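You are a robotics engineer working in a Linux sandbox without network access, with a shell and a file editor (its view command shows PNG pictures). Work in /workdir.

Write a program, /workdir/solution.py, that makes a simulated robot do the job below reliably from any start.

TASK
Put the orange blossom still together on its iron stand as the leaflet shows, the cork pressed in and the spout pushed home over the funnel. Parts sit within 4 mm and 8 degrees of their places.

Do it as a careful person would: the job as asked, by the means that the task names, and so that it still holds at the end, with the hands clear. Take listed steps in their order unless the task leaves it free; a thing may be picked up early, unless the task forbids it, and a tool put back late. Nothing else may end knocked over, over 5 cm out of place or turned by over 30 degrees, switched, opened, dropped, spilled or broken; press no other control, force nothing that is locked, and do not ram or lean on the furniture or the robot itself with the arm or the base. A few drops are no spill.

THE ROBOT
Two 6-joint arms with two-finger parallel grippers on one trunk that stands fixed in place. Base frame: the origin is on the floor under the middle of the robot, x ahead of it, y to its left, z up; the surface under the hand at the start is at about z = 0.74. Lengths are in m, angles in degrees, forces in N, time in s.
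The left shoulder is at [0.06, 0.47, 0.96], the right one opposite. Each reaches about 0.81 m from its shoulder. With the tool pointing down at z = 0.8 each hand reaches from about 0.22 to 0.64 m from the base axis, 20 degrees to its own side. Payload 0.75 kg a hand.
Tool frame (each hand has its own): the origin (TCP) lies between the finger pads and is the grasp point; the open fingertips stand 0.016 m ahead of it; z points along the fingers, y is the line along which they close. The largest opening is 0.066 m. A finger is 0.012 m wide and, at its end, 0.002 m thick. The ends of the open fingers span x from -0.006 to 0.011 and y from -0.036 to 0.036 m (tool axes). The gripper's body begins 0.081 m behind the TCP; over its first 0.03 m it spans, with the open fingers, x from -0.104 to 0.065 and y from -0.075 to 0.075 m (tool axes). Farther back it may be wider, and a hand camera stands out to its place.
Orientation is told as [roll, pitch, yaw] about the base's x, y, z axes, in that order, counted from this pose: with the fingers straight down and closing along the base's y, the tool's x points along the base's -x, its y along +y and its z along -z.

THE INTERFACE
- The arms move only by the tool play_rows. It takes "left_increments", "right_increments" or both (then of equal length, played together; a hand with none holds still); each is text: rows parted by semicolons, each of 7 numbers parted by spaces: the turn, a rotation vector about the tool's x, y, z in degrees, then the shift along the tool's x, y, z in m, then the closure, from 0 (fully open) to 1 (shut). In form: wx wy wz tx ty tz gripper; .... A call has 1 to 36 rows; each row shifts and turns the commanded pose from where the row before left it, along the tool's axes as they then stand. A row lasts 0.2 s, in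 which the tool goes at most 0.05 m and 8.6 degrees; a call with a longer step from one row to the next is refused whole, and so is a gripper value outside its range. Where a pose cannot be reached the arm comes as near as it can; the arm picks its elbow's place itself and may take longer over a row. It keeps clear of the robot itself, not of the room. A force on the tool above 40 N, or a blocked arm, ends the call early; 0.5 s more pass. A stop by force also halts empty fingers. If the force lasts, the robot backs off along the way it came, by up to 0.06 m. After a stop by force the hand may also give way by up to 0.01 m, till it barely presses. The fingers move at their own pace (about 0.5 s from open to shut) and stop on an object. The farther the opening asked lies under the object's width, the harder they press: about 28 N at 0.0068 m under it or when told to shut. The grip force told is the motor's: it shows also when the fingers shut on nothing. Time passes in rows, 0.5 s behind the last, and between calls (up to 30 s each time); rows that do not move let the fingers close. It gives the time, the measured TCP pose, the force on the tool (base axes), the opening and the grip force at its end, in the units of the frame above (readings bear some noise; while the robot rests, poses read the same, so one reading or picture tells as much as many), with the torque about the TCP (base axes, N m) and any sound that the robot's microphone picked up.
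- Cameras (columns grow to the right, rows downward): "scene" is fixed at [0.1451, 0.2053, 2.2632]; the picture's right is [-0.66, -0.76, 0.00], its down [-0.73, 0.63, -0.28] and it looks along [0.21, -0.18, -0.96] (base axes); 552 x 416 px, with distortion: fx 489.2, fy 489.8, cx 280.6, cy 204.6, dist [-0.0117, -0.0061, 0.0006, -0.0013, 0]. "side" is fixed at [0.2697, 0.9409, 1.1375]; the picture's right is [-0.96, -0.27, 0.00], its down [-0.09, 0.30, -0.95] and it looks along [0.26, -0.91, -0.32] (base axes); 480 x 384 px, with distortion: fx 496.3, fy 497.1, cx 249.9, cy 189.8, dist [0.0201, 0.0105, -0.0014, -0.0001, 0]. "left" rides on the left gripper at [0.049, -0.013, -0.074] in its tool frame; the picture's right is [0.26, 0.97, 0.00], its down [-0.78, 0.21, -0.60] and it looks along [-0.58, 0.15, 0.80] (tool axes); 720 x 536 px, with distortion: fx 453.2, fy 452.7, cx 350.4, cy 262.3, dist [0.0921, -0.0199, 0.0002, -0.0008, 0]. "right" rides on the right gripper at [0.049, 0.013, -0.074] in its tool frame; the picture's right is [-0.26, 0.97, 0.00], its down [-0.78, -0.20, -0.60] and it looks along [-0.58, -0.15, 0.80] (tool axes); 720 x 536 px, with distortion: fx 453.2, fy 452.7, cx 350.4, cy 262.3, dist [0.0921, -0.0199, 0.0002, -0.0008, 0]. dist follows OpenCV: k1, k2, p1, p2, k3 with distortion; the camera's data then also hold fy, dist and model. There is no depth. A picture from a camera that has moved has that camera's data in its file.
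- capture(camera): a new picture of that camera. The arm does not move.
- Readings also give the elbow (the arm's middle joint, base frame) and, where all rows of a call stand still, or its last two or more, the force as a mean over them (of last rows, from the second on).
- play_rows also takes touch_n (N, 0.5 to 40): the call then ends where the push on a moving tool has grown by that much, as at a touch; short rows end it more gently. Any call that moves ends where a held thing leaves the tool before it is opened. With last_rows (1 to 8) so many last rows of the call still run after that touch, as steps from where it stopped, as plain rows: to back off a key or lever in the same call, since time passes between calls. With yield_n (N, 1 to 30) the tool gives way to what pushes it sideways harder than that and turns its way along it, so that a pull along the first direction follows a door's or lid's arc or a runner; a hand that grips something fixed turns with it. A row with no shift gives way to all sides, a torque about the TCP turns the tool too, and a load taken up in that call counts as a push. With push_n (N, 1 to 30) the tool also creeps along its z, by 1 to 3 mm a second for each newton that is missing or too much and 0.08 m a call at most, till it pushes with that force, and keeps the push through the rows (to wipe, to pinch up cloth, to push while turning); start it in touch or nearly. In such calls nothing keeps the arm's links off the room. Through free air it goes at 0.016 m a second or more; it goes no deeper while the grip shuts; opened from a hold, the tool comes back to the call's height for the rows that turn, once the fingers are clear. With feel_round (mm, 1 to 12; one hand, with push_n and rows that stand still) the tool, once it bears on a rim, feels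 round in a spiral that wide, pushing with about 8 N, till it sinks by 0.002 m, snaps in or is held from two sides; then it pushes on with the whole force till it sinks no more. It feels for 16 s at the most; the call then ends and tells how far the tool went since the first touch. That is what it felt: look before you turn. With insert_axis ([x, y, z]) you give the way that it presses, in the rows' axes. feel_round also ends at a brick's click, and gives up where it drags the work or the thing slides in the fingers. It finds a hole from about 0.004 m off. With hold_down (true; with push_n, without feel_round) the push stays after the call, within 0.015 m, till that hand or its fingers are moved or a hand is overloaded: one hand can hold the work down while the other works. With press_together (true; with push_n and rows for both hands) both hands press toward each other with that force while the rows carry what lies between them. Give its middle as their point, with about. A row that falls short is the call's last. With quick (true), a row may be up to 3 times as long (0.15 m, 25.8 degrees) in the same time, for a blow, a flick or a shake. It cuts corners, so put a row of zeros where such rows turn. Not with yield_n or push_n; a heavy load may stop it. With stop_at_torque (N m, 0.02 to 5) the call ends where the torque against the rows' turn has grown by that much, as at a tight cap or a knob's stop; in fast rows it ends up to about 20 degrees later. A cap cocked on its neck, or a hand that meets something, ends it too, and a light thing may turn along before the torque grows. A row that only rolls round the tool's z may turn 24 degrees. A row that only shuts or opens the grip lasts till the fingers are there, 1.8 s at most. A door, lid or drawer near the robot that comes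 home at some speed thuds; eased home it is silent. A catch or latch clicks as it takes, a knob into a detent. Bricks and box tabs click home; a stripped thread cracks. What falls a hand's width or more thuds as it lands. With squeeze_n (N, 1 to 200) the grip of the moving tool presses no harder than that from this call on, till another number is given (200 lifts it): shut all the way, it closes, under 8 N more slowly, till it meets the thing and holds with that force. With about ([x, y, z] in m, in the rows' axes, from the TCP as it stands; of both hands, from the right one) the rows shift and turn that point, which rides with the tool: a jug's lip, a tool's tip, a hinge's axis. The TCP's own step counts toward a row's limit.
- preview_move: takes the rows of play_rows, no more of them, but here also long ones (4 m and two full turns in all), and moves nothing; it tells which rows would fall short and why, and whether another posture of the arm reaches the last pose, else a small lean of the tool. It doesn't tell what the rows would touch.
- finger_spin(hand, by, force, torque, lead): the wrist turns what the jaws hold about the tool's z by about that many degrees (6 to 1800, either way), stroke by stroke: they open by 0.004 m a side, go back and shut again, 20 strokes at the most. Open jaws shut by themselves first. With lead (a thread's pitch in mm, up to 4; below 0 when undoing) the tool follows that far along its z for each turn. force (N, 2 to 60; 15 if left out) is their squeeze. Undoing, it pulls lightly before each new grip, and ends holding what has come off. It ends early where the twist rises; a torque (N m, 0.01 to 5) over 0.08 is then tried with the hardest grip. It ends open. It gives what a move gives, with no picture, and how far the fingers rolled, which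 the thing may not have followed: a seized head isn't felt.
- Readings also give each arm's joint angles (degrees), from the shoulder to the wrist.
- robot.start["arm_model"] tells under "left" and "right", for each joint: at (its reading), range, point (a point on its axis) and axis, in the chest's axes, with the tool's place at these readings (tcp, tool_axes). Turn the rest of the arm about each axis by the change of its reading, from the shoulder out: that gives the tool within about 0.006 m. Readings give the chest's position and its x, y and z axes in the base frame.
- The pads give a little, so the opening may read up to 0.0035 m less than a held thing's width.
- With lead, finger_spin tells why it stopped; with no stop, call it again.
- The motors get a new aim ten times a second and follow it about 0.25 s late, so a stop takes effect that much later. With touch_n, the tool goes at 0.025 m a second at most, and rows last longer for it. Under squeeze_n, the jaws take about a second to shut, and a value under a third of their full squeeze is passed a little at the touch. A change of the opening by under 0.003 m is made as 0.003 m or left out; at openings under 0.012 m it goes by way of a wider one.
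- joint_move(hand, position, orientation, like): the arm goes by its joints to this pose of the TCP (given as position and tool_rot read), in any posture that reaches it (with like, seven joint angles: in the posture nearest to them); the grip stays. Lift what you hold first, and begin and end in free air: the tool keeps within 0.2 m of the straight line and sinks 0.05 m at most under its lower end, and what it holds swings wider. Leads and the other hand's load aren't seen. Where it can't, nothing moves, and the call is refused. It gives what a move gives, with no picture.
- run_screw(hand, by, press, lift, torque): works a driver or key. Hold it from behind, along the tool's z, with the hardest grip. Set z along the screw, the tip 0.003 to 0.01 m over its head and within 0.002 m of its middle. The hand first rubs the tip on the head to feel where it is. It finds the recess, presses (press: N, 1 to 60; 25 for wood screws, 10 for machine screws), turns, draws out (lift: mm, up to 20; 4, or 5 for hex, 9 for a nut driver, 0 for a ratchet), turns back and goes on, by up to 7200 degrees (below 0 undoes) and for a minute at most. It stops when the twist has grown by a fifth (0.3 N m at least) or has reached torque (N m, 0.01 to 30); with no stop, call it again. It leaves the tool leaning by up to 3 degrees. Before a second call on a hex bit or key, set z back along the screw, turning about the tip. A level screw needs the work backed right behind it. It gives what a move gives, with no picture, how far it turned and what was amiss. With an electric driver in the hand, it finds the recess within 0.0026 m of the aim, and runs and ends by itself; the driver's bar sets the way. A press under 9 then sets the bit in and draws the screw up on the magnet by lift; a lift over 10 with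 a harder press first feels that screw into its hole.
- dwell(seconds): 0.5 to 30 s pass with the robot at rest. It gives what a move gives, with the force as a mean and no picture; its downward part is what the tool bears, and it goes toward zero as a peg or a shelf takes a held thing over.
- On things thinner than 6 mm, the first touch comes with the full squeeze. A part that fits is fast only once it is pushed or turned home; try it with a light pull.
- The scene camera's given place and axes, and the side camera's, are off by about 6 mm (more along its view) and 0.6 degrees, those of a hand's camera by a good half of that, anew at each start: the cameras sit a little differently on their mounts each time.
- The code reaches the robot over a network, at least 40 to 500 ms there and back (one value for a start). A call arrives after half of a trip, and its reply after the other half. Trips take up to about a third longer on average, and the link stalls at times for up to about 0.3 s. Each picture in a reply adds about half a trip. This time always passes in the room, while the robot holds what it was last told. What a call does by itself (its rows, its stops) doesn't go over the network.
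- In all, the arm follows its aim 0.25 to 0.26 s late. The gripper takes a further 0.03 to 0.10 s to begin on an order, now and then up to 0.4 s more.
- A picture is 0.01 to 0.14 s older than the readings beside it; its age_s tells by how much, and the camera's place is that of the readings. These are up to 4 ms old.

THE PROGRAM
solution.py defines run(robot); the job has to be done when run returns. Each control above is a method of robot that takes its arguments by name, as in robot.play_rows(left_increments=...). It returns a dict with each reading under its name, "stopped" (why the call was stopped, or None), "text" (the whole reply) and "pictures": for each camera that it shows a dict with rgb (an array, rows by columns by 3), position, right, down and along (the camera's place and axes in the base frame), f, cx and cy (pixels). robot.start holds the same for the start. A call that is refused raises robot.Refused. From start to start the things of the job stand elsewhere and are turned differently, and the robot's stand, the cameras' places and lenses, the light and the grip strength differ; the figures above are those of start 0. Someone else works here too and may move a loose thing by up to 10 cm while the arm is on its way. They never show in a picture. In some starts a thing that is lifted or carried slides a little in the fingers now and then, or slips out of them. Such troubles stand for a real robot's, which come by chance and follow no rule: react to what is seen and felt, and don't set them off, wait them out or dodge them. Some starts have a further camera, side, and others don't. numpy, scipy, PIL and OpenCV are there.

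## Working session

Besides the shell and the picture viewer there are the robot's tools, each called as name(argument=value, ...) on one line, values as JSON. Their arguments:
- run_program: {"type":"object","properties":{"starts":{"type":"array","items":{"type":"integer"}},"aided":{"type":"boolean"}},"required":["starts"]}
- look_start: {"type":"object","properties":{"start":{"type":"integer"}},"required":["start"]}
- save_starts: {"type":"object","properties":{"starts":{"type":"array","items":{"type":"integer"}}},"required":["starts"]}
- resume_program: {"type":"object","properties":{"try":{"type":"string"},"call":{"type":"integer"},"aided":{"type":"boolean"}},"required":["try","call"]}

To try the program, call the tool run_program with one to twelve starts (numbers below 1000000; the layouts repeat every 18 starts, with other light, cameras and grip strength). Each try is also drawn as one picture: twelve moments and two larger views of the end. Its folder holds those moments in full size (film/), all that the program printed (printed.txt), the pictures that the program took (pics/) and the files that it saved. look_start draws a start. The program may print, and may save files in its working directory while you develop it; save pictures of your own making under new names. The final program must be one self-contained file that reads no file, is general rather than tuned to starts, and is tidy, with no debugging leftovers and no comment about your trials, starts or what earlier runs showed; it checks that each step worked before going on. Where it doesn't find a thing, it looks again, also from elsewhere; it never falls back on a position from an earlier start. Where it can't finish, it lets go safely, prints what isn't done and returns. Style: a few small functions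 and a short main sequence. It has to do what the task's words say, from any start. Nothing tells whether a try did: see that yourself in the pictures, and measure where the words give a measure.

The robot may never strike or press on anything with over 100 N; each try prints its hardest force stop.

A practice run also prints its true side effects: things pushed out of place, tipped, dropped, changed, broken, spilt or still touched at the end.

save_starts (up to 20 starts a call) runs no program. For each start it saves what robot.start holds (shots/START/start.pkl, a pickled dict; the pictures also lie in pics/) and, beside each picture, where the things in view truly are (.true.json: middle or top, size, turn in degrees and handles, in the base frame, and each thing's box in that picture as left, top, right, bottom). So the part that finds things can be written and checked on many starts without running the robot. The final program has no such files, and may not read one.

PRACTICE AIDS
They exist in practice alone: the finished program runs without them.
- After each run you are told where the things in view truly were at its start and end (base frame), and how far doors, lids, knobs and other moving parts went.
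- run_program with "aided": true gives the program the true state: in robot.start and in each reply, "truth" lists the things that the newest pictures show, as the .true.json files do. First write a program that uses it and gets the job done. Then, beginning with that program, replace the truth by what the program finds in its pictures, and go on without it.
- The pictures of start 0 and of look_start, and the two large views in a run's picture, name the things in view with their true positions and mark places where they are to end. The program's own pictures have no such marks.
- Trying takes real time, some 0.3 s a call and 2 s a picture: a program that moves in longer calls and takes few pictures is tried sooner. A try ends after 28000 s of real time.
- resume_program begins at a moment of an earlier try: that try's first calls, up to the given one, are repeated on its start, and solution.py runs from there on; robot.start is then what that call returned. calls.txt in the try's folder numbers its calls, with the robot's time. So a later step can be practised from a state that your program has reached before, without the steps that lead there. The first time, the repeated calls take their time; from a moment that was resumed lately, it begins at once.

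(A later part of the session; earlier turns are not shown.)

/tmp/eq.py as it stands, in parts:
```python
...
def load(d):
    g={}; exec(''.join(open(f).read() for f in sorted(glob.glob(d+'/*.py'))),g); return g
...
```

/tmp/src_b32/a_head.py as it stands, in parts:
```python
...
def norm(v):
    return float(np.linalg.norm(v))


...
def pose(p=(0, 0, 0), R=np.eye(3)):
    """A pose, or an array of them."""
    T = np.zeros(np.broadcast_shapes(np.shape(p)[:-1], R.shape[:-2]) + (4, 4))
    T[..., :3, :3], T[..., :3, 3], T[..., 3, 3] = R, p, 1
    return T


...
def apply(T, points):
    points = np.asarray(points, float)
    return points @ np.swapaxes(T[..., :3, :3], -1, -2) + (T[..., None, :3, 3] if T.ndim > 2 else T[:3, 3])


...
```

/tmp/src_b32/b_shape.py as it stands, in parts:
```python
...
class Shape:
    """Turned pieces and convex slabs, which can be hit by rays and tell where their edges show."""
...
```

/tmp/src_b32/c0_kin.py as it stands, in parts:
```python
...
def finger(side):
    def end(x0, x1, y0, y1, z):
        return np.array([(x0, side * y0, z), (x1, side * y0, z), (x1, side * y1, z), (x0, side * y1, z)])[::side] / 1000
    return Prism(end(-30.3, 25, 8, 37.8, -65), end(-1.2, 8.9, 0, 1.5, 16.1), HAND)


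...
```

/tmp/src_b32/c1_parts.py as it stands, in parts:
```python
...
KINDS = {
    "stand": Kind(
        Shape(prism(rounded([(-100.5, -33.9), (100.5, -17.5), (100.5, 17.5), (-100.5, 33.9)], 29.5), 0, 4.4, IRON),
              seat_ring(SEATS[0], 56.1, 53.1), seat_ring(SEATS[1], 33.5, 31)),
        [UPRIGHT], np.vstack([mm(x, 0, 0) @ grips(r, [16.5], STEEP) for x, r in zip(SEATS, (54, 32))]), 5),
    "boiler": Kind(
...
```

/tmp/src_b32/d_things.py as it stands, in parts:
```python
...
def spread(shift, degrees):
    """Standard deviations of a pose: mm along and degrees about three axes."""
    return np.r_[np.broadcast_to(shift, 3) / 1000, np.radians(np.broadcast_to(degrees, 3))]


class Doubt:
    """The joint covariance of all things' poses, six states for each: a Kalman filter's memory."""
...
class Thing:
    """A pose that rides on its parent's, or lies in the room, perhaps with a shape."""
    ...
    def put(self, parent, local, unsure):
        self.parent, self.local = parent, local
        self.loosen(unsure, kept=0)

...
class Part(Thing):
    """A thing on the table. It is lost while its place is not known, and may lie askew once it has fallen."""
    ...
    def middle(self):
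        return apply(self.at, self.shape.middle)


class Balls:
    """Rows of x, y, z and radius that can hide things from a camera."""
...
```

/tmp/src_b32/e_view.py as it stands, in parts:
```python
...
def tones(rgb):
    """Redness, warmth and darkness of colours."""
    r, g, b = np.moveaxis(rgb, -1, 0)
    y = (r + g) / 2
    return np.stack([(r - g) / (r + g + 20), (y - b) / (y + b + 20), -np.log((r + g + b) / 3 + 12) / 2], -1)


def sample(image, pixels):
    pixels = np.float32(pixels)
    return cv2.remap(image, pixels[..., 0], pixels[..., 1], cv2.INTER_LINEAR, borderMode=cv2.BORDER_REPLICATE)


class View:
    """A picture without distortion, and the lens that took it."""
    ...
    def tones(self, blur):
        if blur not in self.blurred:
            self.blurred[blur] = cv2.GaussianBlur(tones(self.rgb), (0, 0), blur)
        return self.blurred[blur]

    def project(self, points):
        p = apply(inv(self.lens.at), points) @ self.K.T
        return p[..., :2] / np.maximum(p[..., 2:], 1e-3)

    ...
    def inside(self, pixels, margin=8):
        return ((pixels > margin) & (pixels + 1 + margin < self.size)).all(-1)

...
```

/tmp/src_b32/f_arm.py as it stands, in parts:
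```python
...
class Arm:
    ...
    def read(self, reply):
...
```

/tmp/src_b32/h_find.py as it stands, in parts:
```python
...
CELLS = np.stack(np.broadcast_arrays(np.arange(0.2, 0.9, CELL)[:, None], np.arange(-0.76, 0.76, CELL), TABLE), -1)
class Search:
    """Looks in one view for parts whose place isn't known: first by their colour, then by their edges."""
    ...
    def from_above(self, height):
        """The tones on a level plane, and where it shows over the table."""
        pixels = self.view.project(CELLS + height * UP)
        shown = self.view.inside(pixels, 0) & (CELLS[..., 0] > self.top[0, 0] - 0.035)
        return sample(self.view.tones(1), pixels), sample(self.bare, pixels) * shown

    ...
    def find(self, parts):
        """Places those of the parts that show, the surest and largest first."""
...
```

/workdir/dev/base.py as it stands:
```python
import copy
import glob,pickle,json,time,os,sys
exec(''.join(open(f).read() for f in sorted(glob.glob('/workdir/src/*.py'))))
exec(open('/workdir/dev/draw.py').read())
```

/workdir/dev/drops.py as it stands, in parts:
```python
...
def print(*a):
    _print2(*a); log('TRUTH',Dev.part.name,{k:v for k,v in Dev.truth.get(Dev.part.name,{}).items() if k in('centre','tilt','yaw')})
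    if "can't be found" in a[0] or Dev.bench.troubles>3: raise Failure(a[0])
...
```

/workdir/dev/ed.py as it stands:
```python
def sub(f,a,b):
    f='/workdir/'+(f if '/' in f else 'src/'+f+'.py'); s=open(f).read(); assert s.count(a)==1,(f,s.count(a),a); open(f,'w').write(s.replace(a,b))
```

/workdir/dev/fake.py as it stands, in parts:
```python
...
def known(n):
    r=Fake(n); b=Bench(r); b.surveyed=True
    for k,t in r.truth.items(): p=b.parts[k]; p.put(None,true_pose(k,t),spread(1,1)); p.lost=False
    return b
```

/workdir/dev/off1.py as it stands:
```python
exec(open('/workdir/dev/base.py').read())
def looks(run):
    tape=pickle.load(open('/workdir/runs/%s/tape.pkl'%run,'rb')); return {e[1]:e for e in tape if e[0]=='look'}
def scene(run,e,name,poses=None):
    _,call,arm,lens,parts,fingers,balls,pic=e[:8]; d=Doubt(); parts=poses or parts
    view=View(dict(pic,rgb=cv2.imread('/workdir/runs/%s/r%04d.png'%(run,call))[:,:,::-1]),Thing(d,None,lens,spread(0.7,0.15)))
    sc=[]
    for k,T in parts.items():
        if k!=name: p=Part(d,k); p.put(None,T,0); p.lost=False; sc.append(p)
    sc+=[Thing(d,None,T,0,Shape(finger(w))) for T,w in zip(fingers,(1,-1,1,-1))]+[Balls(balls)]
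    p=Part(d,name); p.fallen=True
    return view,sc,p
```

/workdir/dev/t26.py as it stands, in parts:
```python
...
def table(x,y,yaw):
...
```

```bash
cd /workdir; grep -n "tones(\|\.table\b" src/*.py; export OMP_NUM_THREADS=1 OPENBLAS_NUM_THREADS=1; cat > dev/t114.py <<'EOF'
exec(open('/workdir/dev/base.py').read())
seen={}
for d in sorted(glob.glob('/workdir/runs/*'))[::-1]:
    s=int(d.split('start')[1])
    if s in seen or not os.path.exists(d+'/pics/000_left.json'): continue
    out=[]
    for cam in ('left','right','scene'):
        try:
            pic=json.load(open(d+'/pics/000_%s.json'%cam)); pic['rgb']=cv2.imread(d+'/pics/000_%s.png'%cam)[:,:,::-1]
        except Exception as e: continue
        axes=np.c_[pic['right'],pic['down'],pic['along']]
        view=View(pic,Thing(Doubt(),local=pose(pic['position'],axes)))
        px=view.project(CELLS); ok=view.inside(px,0)&(CELLS[...,0]>0.34)&(CELLS[...,0]<0.7)&(abs(CELLS[...,1])<0.55)
        t=sample(view.tones(1),px)[ok]; t=t[t[:,2]<-2.1]
        t=t[t[:,1]<0.15]
        out.append(np.median(t,0) if len(t)>50 else np.full(3,np.nan))
    seen[s]=out
for s in sorted(seen): print(s,*[x.round(3) for x in seen[s]])
A=np.array([v for v in seen.values() if len(v)==3])
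for i in range(3): print(np.nanmean(A[:,i],0).round(3),np.nanstd(A[:,i],0).round(3),np.nanmin(A[:,i],0).round(3),np.nanmax(A[:,i],0).round(3))
EOF
python3 dev/t114.py
```

```text
src/e_view.py:9:def tones(rgb):
src/e_view.py:37:    def tones(self, blur):
src/e_view.py:39:            self.blurred[blur] = cv2.GaussianBlur(tones(self.rgb), (0, 0), blur)
src/e_view.py:110:        tone = tones(rgb)
src/e_view.py:128:        before, after = (sample(self.view.tones(blur), pixels[:, None] + trials + d * blur * normals[:, None])
src/h_find.py:22:        self.table = np.median(bluish, 0) if len(bluish) else np.zeros(3)
src/h_find.py:28:        return sample(self.view.tones(1), pixels), sample(self.bare, pixels) * shown
src/h_find.py:32:        off = np.linalg.norm((tone - self.table - FILLS[stuff]) * weights, axis=-1)
src/h_find.py:58:        alike = self.likeness(sample(self.view.tones(1), pixels), stuff)
src/h_find.py:118:        alike = self.likeness(sample(self.view.tones(1), pixels), stuff)
src/h_find.py:197:    tone, x, y = sample(view.tones(1), view.project(CELLS)), CELLS[..., 0], CELLS[..., 1]
1 [-0.057 -0.072 -2.47 ] [-0.063 -0.067 -2.454] [-0.034 -0.056 -2.448]
3 [-0.045 -0.042 -2.52 ] [-0.065 -0.067 -2.57 ] [-0.06  -0.055 -2.59 ]
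4 [-0.043 -0.033 -2.594] [-0.029 -0.026 -2.516] [-0.053 -0.054 -2.467]
5 [-0.045 -0.036 -2.473] [-0.075 -0.083 -2.453] [-2.000e-03 -1.100e-02 -2.457e+00]
6 [-0.051 -0.078 -2.46 ] [-0.097 -0.119 -2.508] [-0.083 -0.113 -2.449]
7 [-0.043 -0.056 -2.507] [-0.033 -0.039 -2.578] [-0.064 -0.07  -2.489]
8 [-0.05  -0.05  -2.471] [-0.042 -0.035 -2.506] [-0.046 -0.05  -2.44 ]
9 [-0.042 -0.035 -2.426] [-0.062 -0.051 -2.488] [-0.034 -0.032 -2.431]
10 [-0.043 -0.048 -2.535] [-0.052 -0.064 -2.492] [-0.042 -0.055 -2.426]
11 [-0.021 -0.034 -2.532] [-0.023 -0.031 -2.536] [-0.029 -0.039 -2.479]
13 [-0.055 -0.065 -2.471] [-0.095 -0.101 -2.484] [-0.066 -0.078 -2.447]
14 [-0.055 -0.07  -2.506] [-0.092 -0.11  -2.484] [-0.057 -0.08  -2.459]
15 [-0.06  -0.059 -2.467] [-0.077 -0.071 -2.487] [-0.074 -0.071 -2.488]
17 [-0.05  -0.058 -2.551] [-0.047 -0.055 -2.499] [-0.052 -0.056 -2.419]
18 [-0.055 -0.065 -2.43 ] [-0.046 -0.062 -2.516] [-0.061 -0.075 -2.42 ]
19 [-0.034 -0.042 -2.461] [-0.045 -0.044 -2.467] [-0.032 -0.026 -2.467]
20 [-0.023 -0.021 -2.49 ] [-0.05  -0.057 -2.594] [-0.034 -0.029 -2.489]
21 [-0.051 -0.025 -2.523] [-0.063 -0.06  -2.565] [-0.04  -0.038 -2.523]
22 [-0.041 -0.053 -2.591] [-0.068 -0.08  -2.545] [-0.052 -0.06  -2.552]
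23 [-0.019 -0.016 -2.5  ] [-0.029 -0.024 -2.655] [-0.026 -0.013 -2.516]
24 [-0.024 -0.023 -2.453] [-0.039 -0.039 -2.51 ] [-0.025 -0.032 -2.52 ]
25 [-0.074 -0.071 -2.428] [-0.071 -0.062 -2.511] [-0.055 -0.044 -2.414]
26 [-0.05  -0.056 -2.449] [-0.061 -0.057 -2.542] [-0.069 -0.067 -2.436]
27 [-0.054 -0.056 -2.545] [-0.052 -0.041 -2.562] [-0.06  -0.062 -2.472]
28 [-0.037 -0.045 -2.436] [-0.027 -0.026 -2.502] [-0.052 -0.054 -2.397]
29 [-0.051 -0.048 -2.421] [-0.046 -0.04  -2.495] [-0.038 -0.044 -2.442]
30 [-0.033 -0.04  -2.576] [-0.019 -0.012 -2.51 ] [-0.022 -0.012 -2.516]
31 [-0.048 -0.037 -2.43 ] [-0.081 -0.072 -2.45 ] [-0.037 -0.021 -2.378]
32 [-0.026 -0.025 -2.574] [-0.048 -0.048 -2.549] [-0.035 -0.031 -2.525]
33 [-0.059 -0.068 -2.475] [-0.066 -0.072 -2.473] [-0.068 -0.082 -2.437]
34 [-0.054 -0.056 -2.464] [-0.079 -0.081 -2.498] [-0.071 -0.068 -2.448]
35 [-0.064 -0.075 -2.467] [-0.076 -0.083 -2.485] [-0.084 -0.09  -2.481]
36 [-0.03  -0.032 -2.434] [-0.049 -0.045 -2.495] [-0.028 -0.022 -2.471]
37 [-0.04  -0.052 -2.462] [-0.052 -0.049 -2.496] [-0.028 -0.037 -2.458]
38 [-0.063 -0.072 -2.546] [-0.062 -0.1   -2.67 ] [-0.06  -0.052 -2.644]
39 [-0.037 -0.03  -2.451] [-0.018 -0.026 -2.439] [-0.062 -0.074 -2.412]
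40 [-0.048 -0.05  -2.49 ] [-0.048 -0.069 -2.523] [-0.033 -0.041 -2.391]
41 [-0.043 -0.035 -2.433] [-0.03  -0.024 -2.588] [-0.038 -0.035 -2.505]
42 [-0.047 -0.059 -2.393] [-0.06  -0.053 -2.503] [-0.021 -0.021 -2.401]
43 [-0.043 -0.035 -2.442] [-0.063 -0.051 -2.46 ] [-0.051 -0.049 -2.395]
44 [-0.015 -0.014 -2.52 ] [-0.015 -0.014 -2.486] [-0.014 -0.007 -2.433]
45 [-0.046 -0.056 -2.451] [-0.077 -0.082 -2.52 ] [-0.035 -0.042 -2.433]
46 [-0.021 -0.033 -2.441] [-0.034 -0.049 -2.54 ] [-0.034 -0.038 -2.39 ]
47 [-0.044 -0.06  -2.466] [-0.059 -0.073 -2.493] [-0.029 -0.044 -2.399]
48 [-0.035 -0.024 -2.439] [-0.048 -0.032 -2.434] [-0.03  -0.02  -2.494]
49 [-0.018 -0.02  -2.493] [-0.014 -0.014 -2.464] [-1.100e-02 -1.000e-03 -2.416e+00]
50 [-0.047 -0.048 -2.525] [-0.03  -0.027 -2.522] [-0.043 -0.039 -2.488]
51 [-0.006  0.008 -2.498] [-0.03  -0.026 -2.527] [-0.023 -0.014 -2.474]
52 [-0.069 -0.061 -2.521] [-0.063 -0.061 -2.505] [-0.063 -0.068 -2.448]
53 [-0.045 -0.048 -2.412] [-0.053 -0.061 -2.526] [-0.045 -0.049 -2.416]
54 [-0.069 -0.072 -2.481] [-0.045 -0.043 -2.576] [-0.058 -0.066 -2.427]
55 [-0.067 -0.074 -2.615] [-0.076 -0.085 -2.613] [-0.081 -0.093 -2.552]
56 [-0.041 -0.057 -2.45 ] [-0.033 -0.042 -2.507] [-0.028 -0.045 -2.469]
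57 [-0.046 -0.046 -2.517] [-0.067 -0.065 -2.512] [-0.041 -0.031 -2.49 ]
58 [-0.053 -0.064 -2.464] [-0.059 -0.076 -2.591] [-0.031 -0.048 -2.44 ]
59 [-0.055 -0.057 -2.462] [-0.057 -0.057 -2.494] [-0.038 -0.039 -2.479]
60 [-0.067 -0.052 -2.457] [-0.075 -0.065 -2.516] [-2.200e-02 -2.000e-03 -2.383e+00]
61 [-0.055 -0.067 -2.49 ] [-0.058 -0.06  -2.532] [-0.047 -0.05  -2.435]
62 [-0.06  -0.06  -2.496] [-0.058 -0.057 -2.548] [-0.056 -0.058 -2.481]
63 [-0.019 -0.026 -2.418] [-0.037 -0.04  -2.511] [-0.047 -0.044 -2.43 ]
64 [-0.037 -0.051 -2.403] [-0.048 -0.057 -2.503] [-0.04  -0.05  -2.382]
65 [-0.063 -0.081 -2.594] [-0.057 -0.067 -2.493] [-0.066 -0.089 -2.502]
66 [-0.042 -0.046 -2.446] [-0.049 -0.056 -2.485] [-0.042 -0.048 -2.432]
67 [-0.035 -0.053 -2.427] [-0.062 -0.07  -2.542] [-0.052 -0.064 -2.403]
68 [-0.071 -0.086 -2.541] [-0.081 -0.093 -2.58 ] [-0.059 -0.073 -2.509]
71 [-0.063 -0.071 -2.491] [-0.074 -0.075 -2.42 ] [-0.051 -0.054 -2.428]
77 [-0.05  -0.037 -2.537] [-0.062 -0.051 -2.523] [-0.055 -0.04  -2.514]
78 [-0.058 -0.053 -2.558] [-0.064 -0.061 -2.573] [-0.041 -0.04  -2.485]
100 [-0.028 -0.031 -2.449] [-0.048 -0.039 -2.696] [-0.039 -0.023 -2.509]
101 [-0.041 -0.057 -2.452] [-0.057 -0.078 -2.494] [-0.05  -0.076 -2.434]
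102 [-0.037 -0.05  -2.489] [-0.06  -0.073 -2.474] [-0.055 -0.063 -2.444]
103 [-0.042 -0.039 -2.443] [-0.058 -0.051 -2.465] [-0.051 -0.047 -2.46 ]
104 [-0.049 -0.034 -2.562] [-0.055 -0.033 -2.584] [-0.062 -0.053 -2.5  ]
105 [-0.064 -0.058 -2.51 ] [-0.055 -0.046 -2.592] [-0.048 -0.043 -2.442]
106 [-0.058 -0.055 -2.484] [-0.058 -0.048 -2.615] [-0.049 -0.044 -2.497]
107 [-0.052 -0.074 -2.488] [-0.035 -0.042 -2.491] [-0.03  -0.033 -2.424]
108 [-0.083 -0.096 -2.403] [-0.093 -0.116 -2.543] [-0.087 -0.097 -2.496]
109 [-0.061 -0.052 -2.428] [-0.074 -0.082 -2.455] [-0.063 -0.062 -2.407]
110 [-0.043 -0.033 -2.509] [-0.047 -0.034 -2.541] [-0.046 -0.029 -2.501]
111 [-0.06  -0.082 -2.511] [-0.087 -0.107 -2.531] [-0.086 -0.107 -2.453]
118 [-0.012 -0.029 -2.39 ] [-0.007 -0.009 -2.511] [-0.051 -0.073 -2.398]
119 [-0.045 -0.03  -2.554] [-0.021  0.015 -2.587] [-0.043 -0.029 -2.476]
121 [-0.053 -0.045 -2.472] [-0.068 -0.082 -2.414] [-0.071 -0.085 -2.434]
123 [-0.063 -0.053 -2.574] [-0.056 -0.059 -2.592] [-0.056 -0.054 -2.54 ]
125 [-0.042 -0.046 -2.488] [-0.042 -0.048 -2.618] [-0.039 -0.044 -2.425]
128 [-0.04  -0.053 -2.508] [-0.045 -0.057 -2.564] [-0.038 -0.052 -2.527]
[-0.046 -0.049 -2.485] [0.015 0.018 0.051] [-0.083 -0.096 -2.615] [-0.006  0.008 -2.39 ]
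[-0.054 -0.056 -2.523] [0.019 0.025 0.054] [-0.097 -0.119 -2.696] [-0.007  0.015 -2.414]
[-0.047 -0.05  -2.46 ] [0.017 0.023 0.049] [-0.087 -0.113 -2.644] [-2.000e-03 -1.000e-03 -2.378e+00]
```

```bash
cd /workdir; export OMP_NUM_THREADS=1 OPENBLAS_NUM_THREADS=1; python3 - <<'EOF'
import sys; sys.path.insert(0,'/workdir/dev')
from ed import sub
sub('h_find','''        tone, bare = self.from_above(0)
        bluish = tone[(bare > 0.5) & (tone[..., 0] < 0) & (tone[..., 1] < -0.01)]
        self.table = np.median(bluish, 0) if len(bluish) else np.zeros(3)
''','''        self.on_table = ((CELLS[..., :2] > top[0] - 0.02) & (CELLS[..., :2] < top[1] + 0.02)).all(-1)
        tone, bare = self.from_above(0)
        pale = tone[self.on_table & (bare > 0.5) & (tone < TABLE_TONE + (0.09, 0.14, 0.35)).all(-1)]
        self.table = np.median(pale, 0) if len(pale) > 100 else TABLE_TONE
''')
sub('h_find','''        on_table = ((CELLS[..., :2] > self.top[0] - 0.02) & (CELLS[..., :2] < self.top[1] + 0.02)).all(-1)
        for lying''','''        for lying''')
sub('h_find','''for i, j, k in cells) * on_table / len(cells)''','''for i, j, k in cells) * self.on_table / len(cells)''')
sub('h_find','''CELL = 0.004
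''','''TABLE_TONE = np.array([-0.05, -0.05, -2.5])   # a pale blue, which each camera tints in its own way
CELL = 0.004
''')
EOF
cat > dev/t115.py <<'EOF'
exec(open('/workdir/dev/off1.py').read())
runs=sorted(d.split('/')[-1] for d in glob.glob('/workdir/runs/0[23]*') if os.path.exists(d+'/tape.pkl') and os.path.exists(d+'/r0005.png'))[::-1][:24][int(sys.argv[1])::2]
for run in runs:
    L=looks(run); snaps=sorted(glob.glob('/workdir/runs/%s/snap_*.pkl'%run))
    if not snaps: continue
    top=pickle.load(open(snaps[0],'rb'))['top']; D=[]
    cs=list(L); cs=cs[:8]+cs[8::12]
    for c in cs:
        if not os.path.exists('/workdir/runs/%s/r%04d.png'%(run,c)): continue
        view,sc,p=scene(run,L[c],'lid')
        if c<20: sc=[s for s in sc if not isinstance(s,Part)]
        S=Search(view,sc,top)
        tone,bare=S.from_above(0)
        bl=tone[(bare > 0.5) & (tone[..., 0] < 0) & (tone[..., 1] < -0.01)]
        old=np.median(bl,0) if len(bl) else np.zeros(3)
        D.append(S.table-old)
        if (abs(D[-1])>(0.012,0.015,0.06)).any(): print('   ',run,c,'old',old.round(3),len(bl),'new',S.table.round(3))
    print(run,len(D),np.median(D,0).round(3),flush=True)
EOF
(python3 dev/t115.py 0 > /tmp/a0.txt 2>&1 &  python3 dev/t115.py 1 > /tmp/a1.txt 2>&1; wait); cat /tmp/a0.txt /tmp/a1.txt | cut -c1-150
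```

```text
    032_start128 373 old [0. 0. 0.] 0 new [-0.05 -0.05 -2.5 ]
    032_start128 587 old [-0.146 -0.019 -2.313] 38 new [-0.05 -0.05 -2.5 ]
032_start128 33 [ 0.    -0.    -0.007]
032_start123 26 [ 0.    -0.    -0.001]
    032_start119 12 old [-0.136 -0.114 -2.327] 115 new [-0.024  0.012 -2.514]
    032_start119 14 old [-0.108 -0.09  -2.342] 298 new [-0.016  0.014 -2.598]
    032_start119 16 old [-0.111 -0.087 -2.35 ] 333 new [-0.016  0.014 -2.59 ]
    032_start119 24 old [0. 0. 0.] 0 new [-0.018  0.013 -2.637]
    032_start119 52 old [-0.103 -0.081 -2.33 ] 64 new [-0.016  0.016 -2.597]
032_start119 10 [ 0.001  0.007 -0.101]
031_start104 10 [ 0.001  0.001 -0.   ]
    028_start78 218 old [-0.034 -0.034 -2.763] 26 new [-0.05 -0.05 -2.5 ]
    028_start78 279 old [0. 0. 0.] 0 new [-0.05 -0.05 -2.5 ]
    028_start78 442 old [-0.053 -0.047 -2.582] 390 new [-0.05 -0.05 -2.5 ]
    028_start78 469 old [-0.058 -0.052 -2.584] 131 new [-0.05 -0.05 -2.5 ]
    028_start78 602 old [-0.058 -0.052 -2.589] 1000 new [-0.05 -0.05 -2.5 ]
028_start78 26 [ 0.    -0.    -0.001]
    028_start71 482 old [-0.077 -0.067 -2.404] 2742 new [-0.06  -0.054 -2.456]
028_start71 28 [ 0. -0. -0.]
    028_start67 379 old [-0.044 -0.042 -2.633] 3448 new [-0.048 -0.052 -2.534]
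    028_start67 443 old [-0.038 -0.049 -2.49 ] 1955 new [-0.045 -0.047 -2.322]
    028_start67 658 old [-0.04  -0.052 -2.476] 3114 new [-0.04  -0.031 -2.231]
028_start67 28 [-0. -0.  0.]
028_start65 27 [-0.    -0.001 -0.004]
    028_start63 457 old [-0.021 -0.016 -2.355] 348 new [-0.016 -0.007 -2.261]
028_start63 29 [ 0.     0.    -0.001]
    028_start61 444 old [0. 0. 0.] 0 new [-0.05 -0.05 -2.5 ]
028_start61 27 [ 0.    -0.001 -0.004]
025_start60 22 [-0. -0.  0.]
025_start58 27 [-0.    -0.001 -0.001]
    032_start125 484 old [-0.032 -0.033 -2.58 ] 962 new [-0.05 -0.05 -2.5 ]
032_start125 31 [ 0. -0. -0.]
032_start121 14 [ 0.    -0.001 -0.007]
    032_start118 247 old [-0.009 -0.021 -2.441] 469 new [-2.000e-03 -6.000e-03 -2.462e+00]
    032_start118 277 old [-0.004 -0.012 -2.634] 40 new [ 0.012  0.008 -2.659]
    032_start118 350 old [-0.008 -0.014 -2.464] 648 new [ 8.000e-03  2.000e-03 -2.557e+00]
    032_start118 609 old [-0.008 -0.014 -2.57 ] 337 new [ 0.005  0.    -2.574]
    032_start118 704 old [-0.006 -0.012 -2.529] 279 new [ 0.008  0.005 -2.581]
    032_start118 734 old [-0.006 -0.013 -2.529] 1176 new [ 7.000e-03  1.000e-03 -2.552e+00]
    032_start118 765 old [-0.007 -0.013 -2.469] 119 new [ 2.00e-03  1.00e-02 -2.33e+00]
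032_start118 30 [ 0.007  0.008 -0.008]
030_start104 12 [0.001 0.001 0.   ]
    028_start77 462 old [-0.049 -0.031 -2.54 ] 839 new [-0.055 -0.012 -2.321]
    028_start77 688 old [-0.045 -0.035 -2.627] 3040 new [-0.042 -0.031 -2.698]
028_start77 28 [ 0. -0.  0.]
    028_start68 22 old [-0.08  -0.085 -2.555] 1613 new [-0.088 -0.078 -2.427]
    028_start68 827 old [-0.071 -0.072 -2.428] 2141 new [-0.071 -0.062 -2.352]
028_start68 31 [ 0.    -0.001 -0.005]
    028_start66 67 old [-0.043 -0.04  -2.472] 2535 new [-0.04  -0.029 -2.369]
    028_start66 442 old [-0.058 -0.042 -2.395] 965 new [-0.054 -0.024 -2.375]
028_start66 27 [ 0.    -0.001 -0.008]
    028_start64 262 old [-0.046 -0.04  -2.288] 1444 new [-0.05 -0.05 -2.5 ]
    028_start64 294 old [-0.043 -0.051 -2.445] 1127 new [-0.044 -0.064 -2.508]
    028_start64 441 old [-0.04  -0.046 -2.489] 3367 new [-0.037 -0.032 -2.351]
028_start64 26 [-0.    -0.    -0.003]
    028_start62 592 old [-0.064 -0.062 -2.525] 5119 new [-0.063 -0.063 -2.589]
028_start62 33 [ 0.    -0.    -0.002]
    028_start56 321 old [0. 0. 0.] 0 new [-0.05 -0.05 -2.5 ]
    028_start56 355 old [-0.044 -0.054 -2.435] 2825 new [-0.05  -0.063 -2.37 ]
    028_start56 483 old [0. 0. 0.] 0 new [-0.05 -0.05 -2.5 ]
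    028_start56 675 old [-0.04  -0.038 -2.399] 1021 new [-0.033 -0.027 -2.319]
028_start56 27 [ 0.    -0.    -0.003]
    025_start59 568 old [-0.076 -0.064 -2.409] 1237 new [-0.072 -0.079 -2.472]
025_start59 30 [ 0.    -0.    -0.004]
025_start57 27 [ 0.    -0.001 -0.002]
```

```bash
cd /workdir; cat src/m_main.py; cat src/j_hands.py
```

```text
# ---------------------------------------------------------------- when something goes wrong

def give_up_for_lost(part):
    """Takes a part to have fallen on the table, somewhere under where it was."""
    part.put(None, shifted(part.at, (TABLE - part.skin()[:, 2].min()) * UP), 0)
    part.lost = part.fallen = True


def allow_for_fall(bench, part):
    """A part that has left the fingers may lie in or on its seat if it was over that, else on the table."""
    support = bench.parts.get(part.kind.support)
    if support and misfit(part, support.at @ part.kind.seat)[0] < 0.02 + 0.5 * part.shape.radius:
        part.put(support, part.kind.seat, spread((8, 8, 5), (6, 6, 0 if part.round else 10)))
    else:
        give_up_for_lost(part)


def put_back(bench, arm):
    """Gets rid of a held part: leaves it where it rests, else puts it down on the table."""
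    part, support = arm.held, bench.parts.get(arm.held.kind.support)
    across, height, turned = misfit(part, support.at @ part.kind.seat) if support else (np.inf,) * 3
    if across < 0.006 and height < 0.004 and turned < 10:
        let_go(bench, arm, support)
    elif support is None or part.skin()[:, 2].min() < TABLE + 0.006:
        let_go(bench, arm, None)
    else:
        if Room(bench, [part]).around(part.skin(), 0).min() < 0.01:
            lift(bench, arm)
        set_down(bench, arm, Planner(bench, part).resting(arm))


def free_hands(bench):
    """Gets both hands empty and clear of what they were at."""
    for arm in bench.arms:
        if arm.holds():
            bench.relax(arm)
            put_back(bench, arm)
        elif arm.held or arm.opening < WIDEST:
            if arm.held:
                allow_for_fall(bench, arm.held)
            arm.held = None
            bench.relax(arm)
            bench.grip(arm, max(arm.opening, arm.gap + LEAVING))
            back_off(bench, arm)
    return True


def persist(bench, step, *details):
    """Repeats a step till it tells that it is done, and sorts out what goes wrong meanwhile."""
    before, tidy, why = bench.troubles, True, "it doesn't come out right"
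    for _ in range(10):
        try:
            if not tidy:
                free_hands(bench)
            tidy = True
            if step(bench, *details):
                bench.troubles = before
                return
        except (Trouble, ValueError, cv2.error) as trouble:   # the last two come of a view with nothing to fit
            bench.troubles, tidy, why = bench.troubles + 1, False, trouble
            print(f"Trying again: {why}.")
    raise Failure(why)


# ---------------------------------------------------------------- the job

def get_ready(bench):
    """Learns how the cameras sit, and where everything lies."""
    if not bench.troubles:
        for arm in bench.arms:
            bench.calibrate(arm)
    survey(bench, 6)
    return True


def look_over(bench):
    """Checks the finished still, and seats again what has shifted and carries nothing; tells whether all sits."""
    parts = [bench.parts[name] for name in ORDER]
    for part in parts:
        part.loosen(spread(1.5, 1))
    if not review(bench, parts[-1]):
        persist(bench, fit, parts[-1])
    for part in parts:
        if part.name in ("lid", "funnel", "spout") and not sits(bench, part):
            persist(bench, fit, part)
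            return False
        if not sits(bench, part, 0.003):
            raise Trouble(f"the {part.name} doesn't sit well")
    return True


def withdraw(bench):
    """Leaves both hands open and away from the still."""
    free_hands(bench)
    for arm in bench.arms:
        arm.opening = WIDEST
        bench.park(arm)
    return True


def job(parts):
    """The steps in the leaflet's order: the name of each, its function, and the part that it deals with."""
    steps = [("finding the parts", get_ready), ("placing the stand", shift_stand, parts["stand"])]
    for name in ORDER:
        if name in ("boiler", "cooler"):
            steps += [(f"laying out the {late}", sort_out, parts[late]) for late in ("cork", *LEFT_OF_STILL)]
        steps.append((f"seating the {name}", fit, parts[name]))
        if name == "cork":
            steps.append(("pressing the cork in", press_cork, parts[name]))
    return [*steps, ("the last check", look_over)]


def run(robot):
    bench = Bench(robot)
    steps = job(bench.parts)
    try:
        while steps:
            persist(bench, *steps[0][1:])
            del steps[0]
    except Failure as why:
        print(f"Giving up: {why}. Not done: {', '.join(step[0] for step in steps)}.")
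    try:
        persist(bench, withdraw)
    except Failure as why:
        print(f"The hands could not be drawn clear: {why}.")


# ---------------------------------------------------------------- finding, taking and leaving parts

def missing(bench):
    return [bench.parts[name] for name in ("stand", *ORDER) if bench.parts[name].lost]


def survey(bench, least=0):
    """Looks for lost parts, in so many pictures at least: first where they were, then all over the table."""
    spots = [(*part.middle()[:2], 0.38) for part in missing(bench) if part.middle()[2] > 0]
    for x, reach, ys in ((0.4, 0.45, (0.5, 0.25, 0.02)), (0.32, 0.34, (0.1, 0.33)), (0.6, 0.45, (0.5, 0.25, 0.02)),
                         (0.47, 0.33, (0.02, 0.2, 0.38, 0.56))):
        spots += [(x, y * side, reach) for side in (1, -1) for y in ys]
    bench.surveyed = False
    try:
        for count, (x, y, reach) in enumerate(spots):
            if missing(bench) or count < least:
                arm = bench.arms[int(y < 0)]
                bench.park(bench.other(arm))
                bench.watch(arm, np.array([x, y, TABLE]), reach, 70)
                bench.look(arm)
    finally:
        bench.surveyed = True
    if missing(bench):
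        raise Trouble(f"the {missing(bench)[0].name} can't be found")


def misfit(part, at):
    """How far a part is off a pose: its middle across and along the vertical, and its turn where that shows."""
    off = part.middle() - apply(at, part.shape.middle)
    return norm(off[:2]), off[2], max(angle(part.at[:3, i], at[:3, i]) for i in ((2,) if part.round else (0, 2)))


def inspect(bench, part):
    """Finds a part on the table afresh and from close by, till two findings agree."""
    for _ in range(3):
        survey(bench)
        before, arm = part.at, bench.arms[int(part.middle()[1] < 0)]
        along = [heading(way * before[:3, 0]) for way in (1, -1) if part.name == "cooler"]
        bench.park(bench.other(arm))
        bench.watch(arm, part.middle(), 0.2 + 1.3 * part.shape.radius, 55, along)
        part.lost = True
        if part not in bench.look(arm):
            part.lost = False
            part.lost = part not in bench.look(arm, SURE)
        across, _, turned = misfit(part, before)
        if not part.lost and across < 0.012 and turned < 12:
            return
    raise Trouble(f"it isn't clear how the {part.name} lies")


def review(bench, part):
    """Looks at a part on the still from several sides; tells whether it showed from two."""
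    bearings = [heading(part.at[:3, 0]) + side for side in (-90, 90) if part.name == "spout"]
    reach, steepness, shown = 0.16 + 1.3 * part.shape.radius, 65 if part.name == "sieve" else 25, 0
    for arm in 2 * bench.arms:
        bearings.append(bench.watch(arm, part.middle(), reach, steepness, bearings[-2:]))
        shown += part in bench.look(arm, (FAIR + SURE) / 2)
        if shown == 2:
            return True
    return False


def sight(bench, arm, part):
    """Makes sure that a part is still where it was, and finds its place more exactly."""
    before = part.at
    if part not in bench.look(arm) or misfit(part, before)[0] > 0.02:
        raise Trouble(f"the {part.name} isn't where it was")


def take(bench, arm, part, grip):
    """Closes the hand on a part."""
    bench.park(bench.other(arm))
    arm.opening = min(part.kind.width / 1000 + TAKING, WIDEST)
    bench.travel(arm, part.at @ grip @ STANDOFF)
    sight(bench, arm, part)
    bench.move({arm: part.at @ grip @ mm(0, 0, -24)}, 0.01, 0.003, tries=2)
    sight(bench, arm, part)
    bench.move({arm: part.at @ grip @ mm(0, 0, -8)}, 0.006)
    bench.move({arm: part.at @ grip}, within=0.002, tries=3)
    bench.grip(arm, 0)
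    arm.hold(part, grip)
    if not arm.holds():
        raise Trouble(f"the fingers missed the {part.name}")


def way_out(bench, part):
    """The shift that takes a part out of its seat if it is in it, else up, and off what it may lean on."""
    seat = bench.parts[part.kind.support].at @ part.kind.seat
    entry, off = seat[:3, :3] @ part.kind.entry[:3, 3], (part.at - seat)[:3, 3]
    way = unit(entry)
    if norm(np.cross(off, way)) < 0.015 and -0.01 < off @ way < norm(entry) + 0.01:
        return entry + (0.025 - off @ way) * way
    shifts = 0.03 * np.array([UP, *(UP + level(bearing) for bearing in range(0, 360, 45) if part.fallen)])
    room, points = Room(bench, [part]), thinned(part.skin(), 0.005)
    return max(shifts, key=lambda by: sum(min(room.around(points + k * by, 0).min(), 0.008) for k in (0.4, 0.7, 1)))


def lift(bench, arm):
    """Lifts the part just taken, and sees how it hangs in the fingers."""
    bench.move({arm: shifted(arm.tool.at, way_out(bench, arm.held))}, 0.006, 0.008, tries=3)
    arm.free_sag = arm.sag
    arm.tool.loosen(WOBBLE)
    if not arm.holds():
        raise Trouble(f"the {arm.held.name} didn't come along")
    bench.look(arm)


def let_go(bench, arm, support):
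    """Leaves the part to its support: opens the fingers as wide as there is room, and draws back."""
    part = arm.held
    part.put(support, inv(support.at) @ part.at if support else part.at, spread(2, (1.5, 1.5, 0 if part.round else 2)))
    arm.held, part.fallen = None, False
    arm.tool.loosen(WOBBLE)
    gaps = np.minimum(part.kind.width / 1000 + np.linspace(LEAVING, TAKING, 3), WIDEST)
    room, tools = Room(bench, [part]), arm.tool.at @ np.array([UPRIGHT, STANDOFF])
    bench.grip(arm, max(gaps, key=lambda gap: min(ease_of(arm, tools, gap, room).min(), 0.7) + 5 * gap))
    back_off(bench, arm)


def back_off(bench, arm):
    """Draws the fingers back from what lies between them."""
    arm.learn(np.zeros(6))
    tool = arm.tool.at
    rise = 0.012 * (UP - tool[2, 1] * tool[:3, 1])
    corners = np.array([tool, shifted(tool @ mm(0, 0, -6), rise), shifted(tool @ STANDOFF, rise)])
    bench.follow({arm: strung(arm.solve(corners), 0.008)})


def set_down(bench, arm, at):
    """Puts the held part down on the table."""
    bench.travel(arm, shifted(at, 0.04 * UP) @ arm.grip)
    arm.pad.loosen(SLIP / 2)
    bench.look(arm)
    bench.move({arm: shifted(at, 0.01 * UP) @ arm.grip}, 0.008, 0.003, tries=2)
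    arm.free_sag = arm.sag
    for height in (0.003, -0.002, -0.002):
        before = arm.tool.at[2, 3]
        bench.move({arm: shifted(at, height * UP) @ arm.grip}, 0.003)
        if height < 0 and (arm.held.at[2, 3] < at[2, 3] + 0.001 or before - arm.tool.at[2, 3] < 0.001):
            break
    bench.relax(arm)
    let_go(bench, arm, None)
    bench.look(arm)


def pull(bench, arm, part, grip, track):
    """Slides a part along a track on the table, without bearing down on it."""
    take(bench, arm, part, grip)
    for tool in track[[*range(1, len(track)), -1]] @ grip:
        bench.move({arm: shifted(tool, np.clip((arm.tool.at - tool)[2, 3], 0, 0.007) * UP)}, 0.006)
    bench.relax(arm)
    let_go(bench, arm, None)
```

```bash
cd /workdir; cat src/i_plan.py
```

```text
# ---------------------------------------------------------------- choosing grips

# One carry of a part: with which arm and grip, and to which pose on which support (None for the table).
Leg = namedtuple("Leg", "ease arm grip support local", defaults=[None] * 4)
STANDOFF = mm(0, 0, -50)
TAKING, LEAVING = 0.028, 0.012   # how much wider than a part the fingers come, and at least go
EASY, DOABLE, BARELY = 0.75, 0.2, 0.1
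DETOUR = 0.3                     # the ease that is lost by putting a part down on its way


def easiest(legs):
    return max(legs, key=lambda leg: leg.ease)


def ease_of(arm, tools, gap, room, weight=0, place=None):
    """How comfortably the arm holds each of the poses: 1 with all room it wants, 0 or less if it can't."""
    angles = arm.solve(tools)
    ease = np.minimum(arm.leeway(angles) / 16 + 0.15, 1)
    if weight:
        ease = np.minimum(ease, arm.reserve(angles, weight, place))
    able = ease > BARELY
    if able.any():
        places, radii, wanted = arm.balls(angles[able], gap)
        ease[able] = np.minimum(ease[able], (room.around(places, radii) / wanted).min(1))
    return ease


def hand_room(arm, part, gap, floor=0):
    """For each grip, the share of the room wanted that the hand has from the part itself and from a floor."""
    balls = hand_balls(arm.side, gap)
    places = apply(part.at @ part.kind.grips, balls[:, :3])
    free = np.minimum(cKDTree(part.skin()).query(places, distance_upper_bound=0.1)[0], places[..., 2] - floor)
    return ((free - balls[:, 3]) / balls[:, 4]).min(1)


def under(places, radii):
    """Points on the outlines of balls as seen from above, at the height of their lowest point."""
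    outline = turn(2, np.arange(0, 360, 15))[:, :3, 0] - UP
    return (places[..., None, :] + radii[:, None, None] * outline).reshape(-1, 3)


def loose_parts(bench):
    return [bench.parts[name] for name in ORDER if bench.parts[name].parent is None]


class Planner:
    """Finds how a part gets to its seat: in one carry, or by way of a place on the table."""

    def __init__(self, bench, part, skip=()):
        self.bench, self.part, self.grips, self.support = bench, part, part.kind.grips, bench.parts[part.kind.support]
        self.room, self.seat = Room(bench, [part, *skip]), self.support.at @ part.kind.seat
        self.turns, self.weight = 36 if part.round else 1, WEIGHTS.get(part.name, 0)
        self.wide, self.narrow = np.minimum(part.kind.width / 1000 + np.array([TAKING, LEAVING]), WIDEST)
        self.clear = {arm: hand_room(arm, part, (self.wide + self.narrow) / 2) for arm in bench.arms}
        entry = self.seat[:3, :3] @ part.kind.entry[:3, 3]
        self.taking = {arm: self.ease(arm, part.at, self.wide) for arm in bench.arms}
        self.seating = {arm: self.ease(arm, self.seat, self.narrow, arm.side > 0 or part.name not in LEFT_OF_STILL,
                                       entry + 0.03 * unit(entry)) for arm in bench.arms}

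    def ease(self, arm, at, gap, usable=True, way=0.04 * UP, lifting=True):
        """For each usable grip, the ease of coming to the part at this pose and of taking it that way from there."""
        ease = np.where(usable & (self.clear[arm] > DOABLE), np.minimum(self.clear[arm], 1), -1.0)
        for shift, back in ((0.0015 * UP, UPRIGHT), (0, STANDOFF), (way, UPRIGHT), (0, mm(0, 0, -20))):
            left = ease > BARELY
            if left.any():
                tools = shifted(at, shift) @ self.grips[left] @ back
                there = ease_of(arm, tools, gap, self.room, lifting * self.weight, at[:3, 3])
                ease[left] = np.minimum(ease[left], there)
        return ease

    def reach(self, at):
        """The ease of taking the part from a pose, with either hand."""
        return max(self.ease(arm, at, self.wide).max() for arm in self.bench.arms)

    def any_turn(self, ease):
        """Grips that differ only by a turn of a round part are as good as the best of them."""
        return np.tile(ease.reshape(self.turns, -1).max(0), self.turns)

    def leg(self, arm, taking, leaving, support, local):
        """The best carry by one arm, from the ease of each grip at both ends."""
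        start, whim = self.any_turn(taking), 1 + 0.2 * self.bench.whim(len(taking))
        lean = 1 + self.grips[:, :3, 2] @ local[2, :3]
        last = np.argmax(np.minimum(start, leaving) * whim + 0.1 * (start + leaving) - 0.25 * lean)
        styles = len(taking) // self.turns
        first = last % styles + styles * np.argmax((taking * whim)[last % styles::styles])
        grip = self.grips[first]
        return Leg(min(taking[first], leaving[last]), arm, grip, support, local @ self.grips[last] @ inv(grip))

    def to_table(self, at):
        """The best carry to a pose on the table."""
        return easiest(self.leg(arm, ease, self.ease(arm, at, self.narrow, self.any_turn(ease) > DOABLE), None, at)
                       for arm, ease in self.taking.items())

    def to_seat(self, at):
        """The best carry from a pose to the seat."""
        return easiest(self.leg(arm, self.ease(arm, at, self.wide, self.any_turn(ease) > BARELY), ease,
                                self.support, self.part.kind.seat) for arm, ease in self.seating.items())

    def places(self, keep_off=()):
        """Poses on free spots of the table: near, roomy ones on the side of the part's seat first."""
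        part, (low, high) = self.part, self.bench.top
        rest = part.kind.rests[int(part.name == "spout" and part.at[2, 1] < 0)]
        skin = apply(rest, part.shape.skin)
        footprint = thinned(filled(skin[ConvexHull(skin[:, :2]).vertices] * (1, 1, 0), 3), 0.012)
        x, y, yaw = grid(*(np.arange(a, b, 0.015) for a, b in zip(low, high)), range(0, 360, 360 if part.round else 30))
        turned = pose(np.c_[x, y, 0 * x + TABLE]) @ turn(2, yaw)
        points = apply(turned, footprint)[..., :2]
        taken = np.vstack([filled(other, 4) for other in self.room.skins]
                          + [off[off[:, 2] < TABLE + skin[:, 2].max()] for off in keep_off])
        free = cKDTree(thinned(taken[:, :2], 0.004)).query(points, distance_upper_bound=0.05)[0].min(1)
        usable = np.flatnonzero((free > 0.012) & ((points > low + 0.005) & (points < high)).all((1, 2)))
        side = -1 if part.name in ("cooler", "cork", "lid") else 1
        away = np.linalg.norm(turned[:, :2, 3] - shoulder(side)[:2], axis=1)
        moved = np.hypot(x - part.at[0, 3], y - part.at[1, 3])
        cost = moved - 4 * np.minimum(free, 0.05) + 3 * np.maximum(away - 0.56, 0)
        usable = usable[np.argsort(cost[usable] + 0.03 * self.bench.whim(len(usable)))]
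        return turned[usable[distinct(x[usable] // 0.04, y[usable] // 0.04, yaw[usable])]] @ rest

    def staging(self, worth, keep_off=()):
        """The carry to the first place that is easy to get to and worth enough, else to the best one."""
        best = Leg(-1)
        enough = min(EASY, *(0.9 * max(ease.max() for ease in end.values()) for end in (self.taking, self.seating)))
        for count, at in enumerate(self.places(keep_off)):
            leg = self.to_table(at)
            if leg.ease > max(best.ease, 0):
                best = easiest([best, leg._replace(ease=min(leg.ease, worth(at)))])
            if best.ease >= max(enough - count / 4000, DOABLE):
                break
        return best

    def plan(self):
        """The first carry of the easiest way to the seat."""
        direct = self.to_seat(self.part.at)
        if direct.ease > np.clip(max(ease.max() for ease in self.taking.values()) - DETOUR, DOABLE, 0.35):
            return direct
        staged = self.staging(lambda at: self.to_seat(at).ease)
        return staged if staged.ease > direct.ease + (DETOUR if direct.ease > DOABLE else 0.05) else direct

    def foresight(self):
        """The planner for the time when the stand is in place, and all earlier parts are on it."""
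        bench, before = self.bench, self.bench.doubt.save()
        bench.parts["stand"].local = bench.berth
        for name in ORDER[:ORDER.index(self.part.name)]:
            bench.parts[name].put(bench.parts[KINDS[name].support], KINDS[name].seat, 0)
        later = Planner(bench, self.part, loose_parts(bench))
        bench.doubt.restore(before)
        return later

    def aside(self, keep_off=()):
        """The carry to a spot from where the part can later go to its seat, or at least be taken."""
        def worth(at):
            reach = later.reach(at)
            return max(later.to_seat(at).ease, self.to_seat(at).ease - DETOUR, min(reach, DOABLE + 0.04 * reach))
        later = self.foresight()
        self.seating = later.seating
        return self.staging(worth, keep_off)

    def resting(self, arm):
        """Where the arm can put down the part that it holds."""
        def ease(at):
            tools = at @ np.array([arm.grip, arm.grip @ STANDOFF])
            return ease_of(arm, tools, self.narrow, self.room, self.weight, at[:3, 3]).min()
        places = (at @ turn(2, yaw) for at in self.places() for yaw in range(0, 360, 30 if self.part.round else 360))
        best = Leg(0)
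        for at in places:
            best = easiest([best, Leg(ease(at), local=at)])
            if best.ease > EASY:
                break
        if best.local is None:
            raise Trouble(f"there is no room to put the {self.part.name} down")
        return best.local

    def roomiest(self):
        """Of the grips that also fit on the table, the one that is easiest at the seat."""
        legs = []
        for arm, ease in self.seating.items():
            ease = np.minimum(ease, self.any_turn(hand_room(arm, self.part, self.wide, TABLE)))
            legs.append(Leg(ease.max(), arm, self.grips[ease.argmax()]))
        return easiest(legs)

    def crowding(self, leg, poses, gap):
        """The loose parts that leave part and hand too little room at these poses, and the points to keep free."""
        tools = np.array([at @ leg.grip @ back for at in poses for back in (UPRIGHT, STANDOFF)])
        places, radii, wanted = leg.arm.balls(leg.arm.solve(tools), gap, load_of(self.part, leg.grip))
        near = [part for part in loose_parts(self.bench) if part is not self.part
                and ((cKDTree(part.skin()).query(places)[0] - radii) / wanted).min() < 0.7]
        return near, [under(places, radii + wanted)]

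    def hindrances(self):
        """What crowds the part's seat, or else what keeps both hands from carrying it."""
        alone = Planner(self.bench, self.part, loose_parts(self.bench))
        if self.roomiest().ease < 0.6 * alone.roomiest().ease:
            return self.crowding(alone.roomiest(), [self.seat], self.narrow)
        if self.bench.troubles and not self.drag() and self.plan().ease < BARELY < (leg := alone.plan()).ease:
            return self.crowding(leg, [self.part.at, self.seat if leg.support else leg.local], self.wide)
        return [], []

    def drag(self):
        """The pull that brings the part near enough to lift it, unless it is: arm, grip, track and parts in the way."""
        part, arm = self.part, self.bench.arms[int(self.part.at[1, 3] < 0)]
        start = self.ease(arm, part.at, self.wide, lifting=False)
        if max(ease.max() for ease in self.taking.values()) >= min(0.4, 0.7 * start.max()):
            return None
        others = [other for other in self.bench.parts.values() if other is not part]
        pins, best = (part.at @ self.grips)[:, :3, 3] - part.at[:3, 3], (-np.inf, None)
        for far, off in zip(*grid(np.arange(0.04, 0.19, 0.02), range(-60, 61, 15))):
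            way = level(heading(shoulder(arm.side) - part.middle()) + off)
            track = shifted(part.at, np.outer(np.linspace(0, far, 7), way))
            lane = cKDTree(apply(track[1:], thinned(part.shape.skin, 0.008)).reshape(-1, 3))
            swept = [other for other in others if lane.query(other.skin(), distance_upper_bound=0.02)[0].min() < 0.014]
            if set(swept) <= set(loose_parts(self.bench)):
                end = np.minimum(self.ease(arm, track[3], self.narrow, start > BARELY, lifting=False),
                                 self.ease(arm, track[-1], self.narrow, start > BARELY))
                merit = start + np.minimum(end, EASY) + 3 * pins @ way - DETOUR * len(swept) - far
                merit[end < DOABLE] = -np.inf
                if merit.max() > best[0]:
                    best = (merit.max(), (arm, self.grips[merit.argmax()], track, swept))
        return best[1]
```

```bash
cd /workdir; export OMP_NUM_THREADS=1 OPENBLAS_NUM_THREADS=1; cat > dev/t116.py <<'EOF'
exec(open('/workdir/dev/off1.py').read())
def spoil(rgb,mode):
    x=np.float32(rgb); r=np.random.default_rng(1)
    if mode=='warm': x=x*np.array([1.07,1,0.9])
    if mode=='cold': x=x*np.array([0.92,1,1.1])
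    if mode=='dark': x=x*0.6+r.normal(0,3,x.shape)
    if mode=='bright': x=x*1.3
    if mode=='blur': x=cv2.GaussianBlur(x,(0,0),1.2)+r.normal(0,4,x.shape)
    return np.uint8(np.clip(x,0,255))
def survey_test(run,mode):
    L=looks(run); snaps=sorted(glob.glob('/workdir/runs/%s/snap_*.pkl'%run)); top=pickle.load(open(snaps[0],'rb'))['top']
    cs=[c for c in L if c<=26]; ref=L[cs[-1]][4]; known={}; out=[]
    for c in cs:
        _,call,arm,lens,parts,fingers,balls,pic=L[c][:8]; d=Doubt()
        view=View(dict(pic,rgb=spoil(cv2.imread('/workdir/runs/%s/r%04d.png'%(run,call))[:,:,::-1],mode)),Thing(d,None,lens,spread(0.7,0.15)))
        sc=[]
        for k,T in known.items():
            p=Part(d,k); p.put(None,parts.get(k,T),0); p.lost=False; sc.append(p)
        sc+=[Thing(d,None,T,0,Shape(finger(w))) for T,w in zip(fingers,(1,-1,1,-1))]+[Balls(balls)]
        lost=[Part(d,k) for k in KINDS if k not in known]
        for _,g in itertools.groupby(sorted(lost,key=rank),rank):
            g=list(g); Search(view,list(sc),top).find(g); sc=[p for p in g if not p.lost]+sc
        for p in lost:
            if not p.lost:
                known[p.name]=p.at
                if p.name in ref and norm((p.middle()-apply(ref[p.name],p.shape.middle)))>0.03: out.append('WRONG %s@%d'%(p.name,c))
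        if len(known)==len(KINDS): break
    print(run,mode,'until',c,'missing',[k for k in KINDS if k not in known],out,flush=True)
for a in sys.argv[1:]:
    t=time.time(); survey_test(*a.split(':')); print('   %.0fs'%(time.time()-t))
EOF
(python3 dev/t116.py 032_start119:none 032_start119:warm 032_start119:dark 032_start118:warm  032_start118:blur > /tmp/a0.txt 2>&1 &  python3 dev/t116.py 032_start119:blur 032_start119:bright 032_start121:cold 032_start121:dark 032_start123:bright > /tmp/a1.txt 2>&1; wait); cat /tmp/a0.txt /tmp/a1.txt | cut -c1-200
```

```text
032_start119 none until 14 missing [] []
   12s
032_start119 warm until 14 missing [] []
   10s
032_start119 dark until 14 missing [] []
   10s
032_start118 warm until 14 missing [] []
   14s
032_start118 blur until 14 missing [] []
   13s
032_start119 blur until 14 missing [] []
   12s
032_start119 bright until 14 missing [] []
   10s
032_start121 cold until 14 missing [] []
   9s
032_start121 dark until 14 missing [] []
   10s
032_start123 bright until 14 missing [] ['WRONG cork@12']
   13s
```

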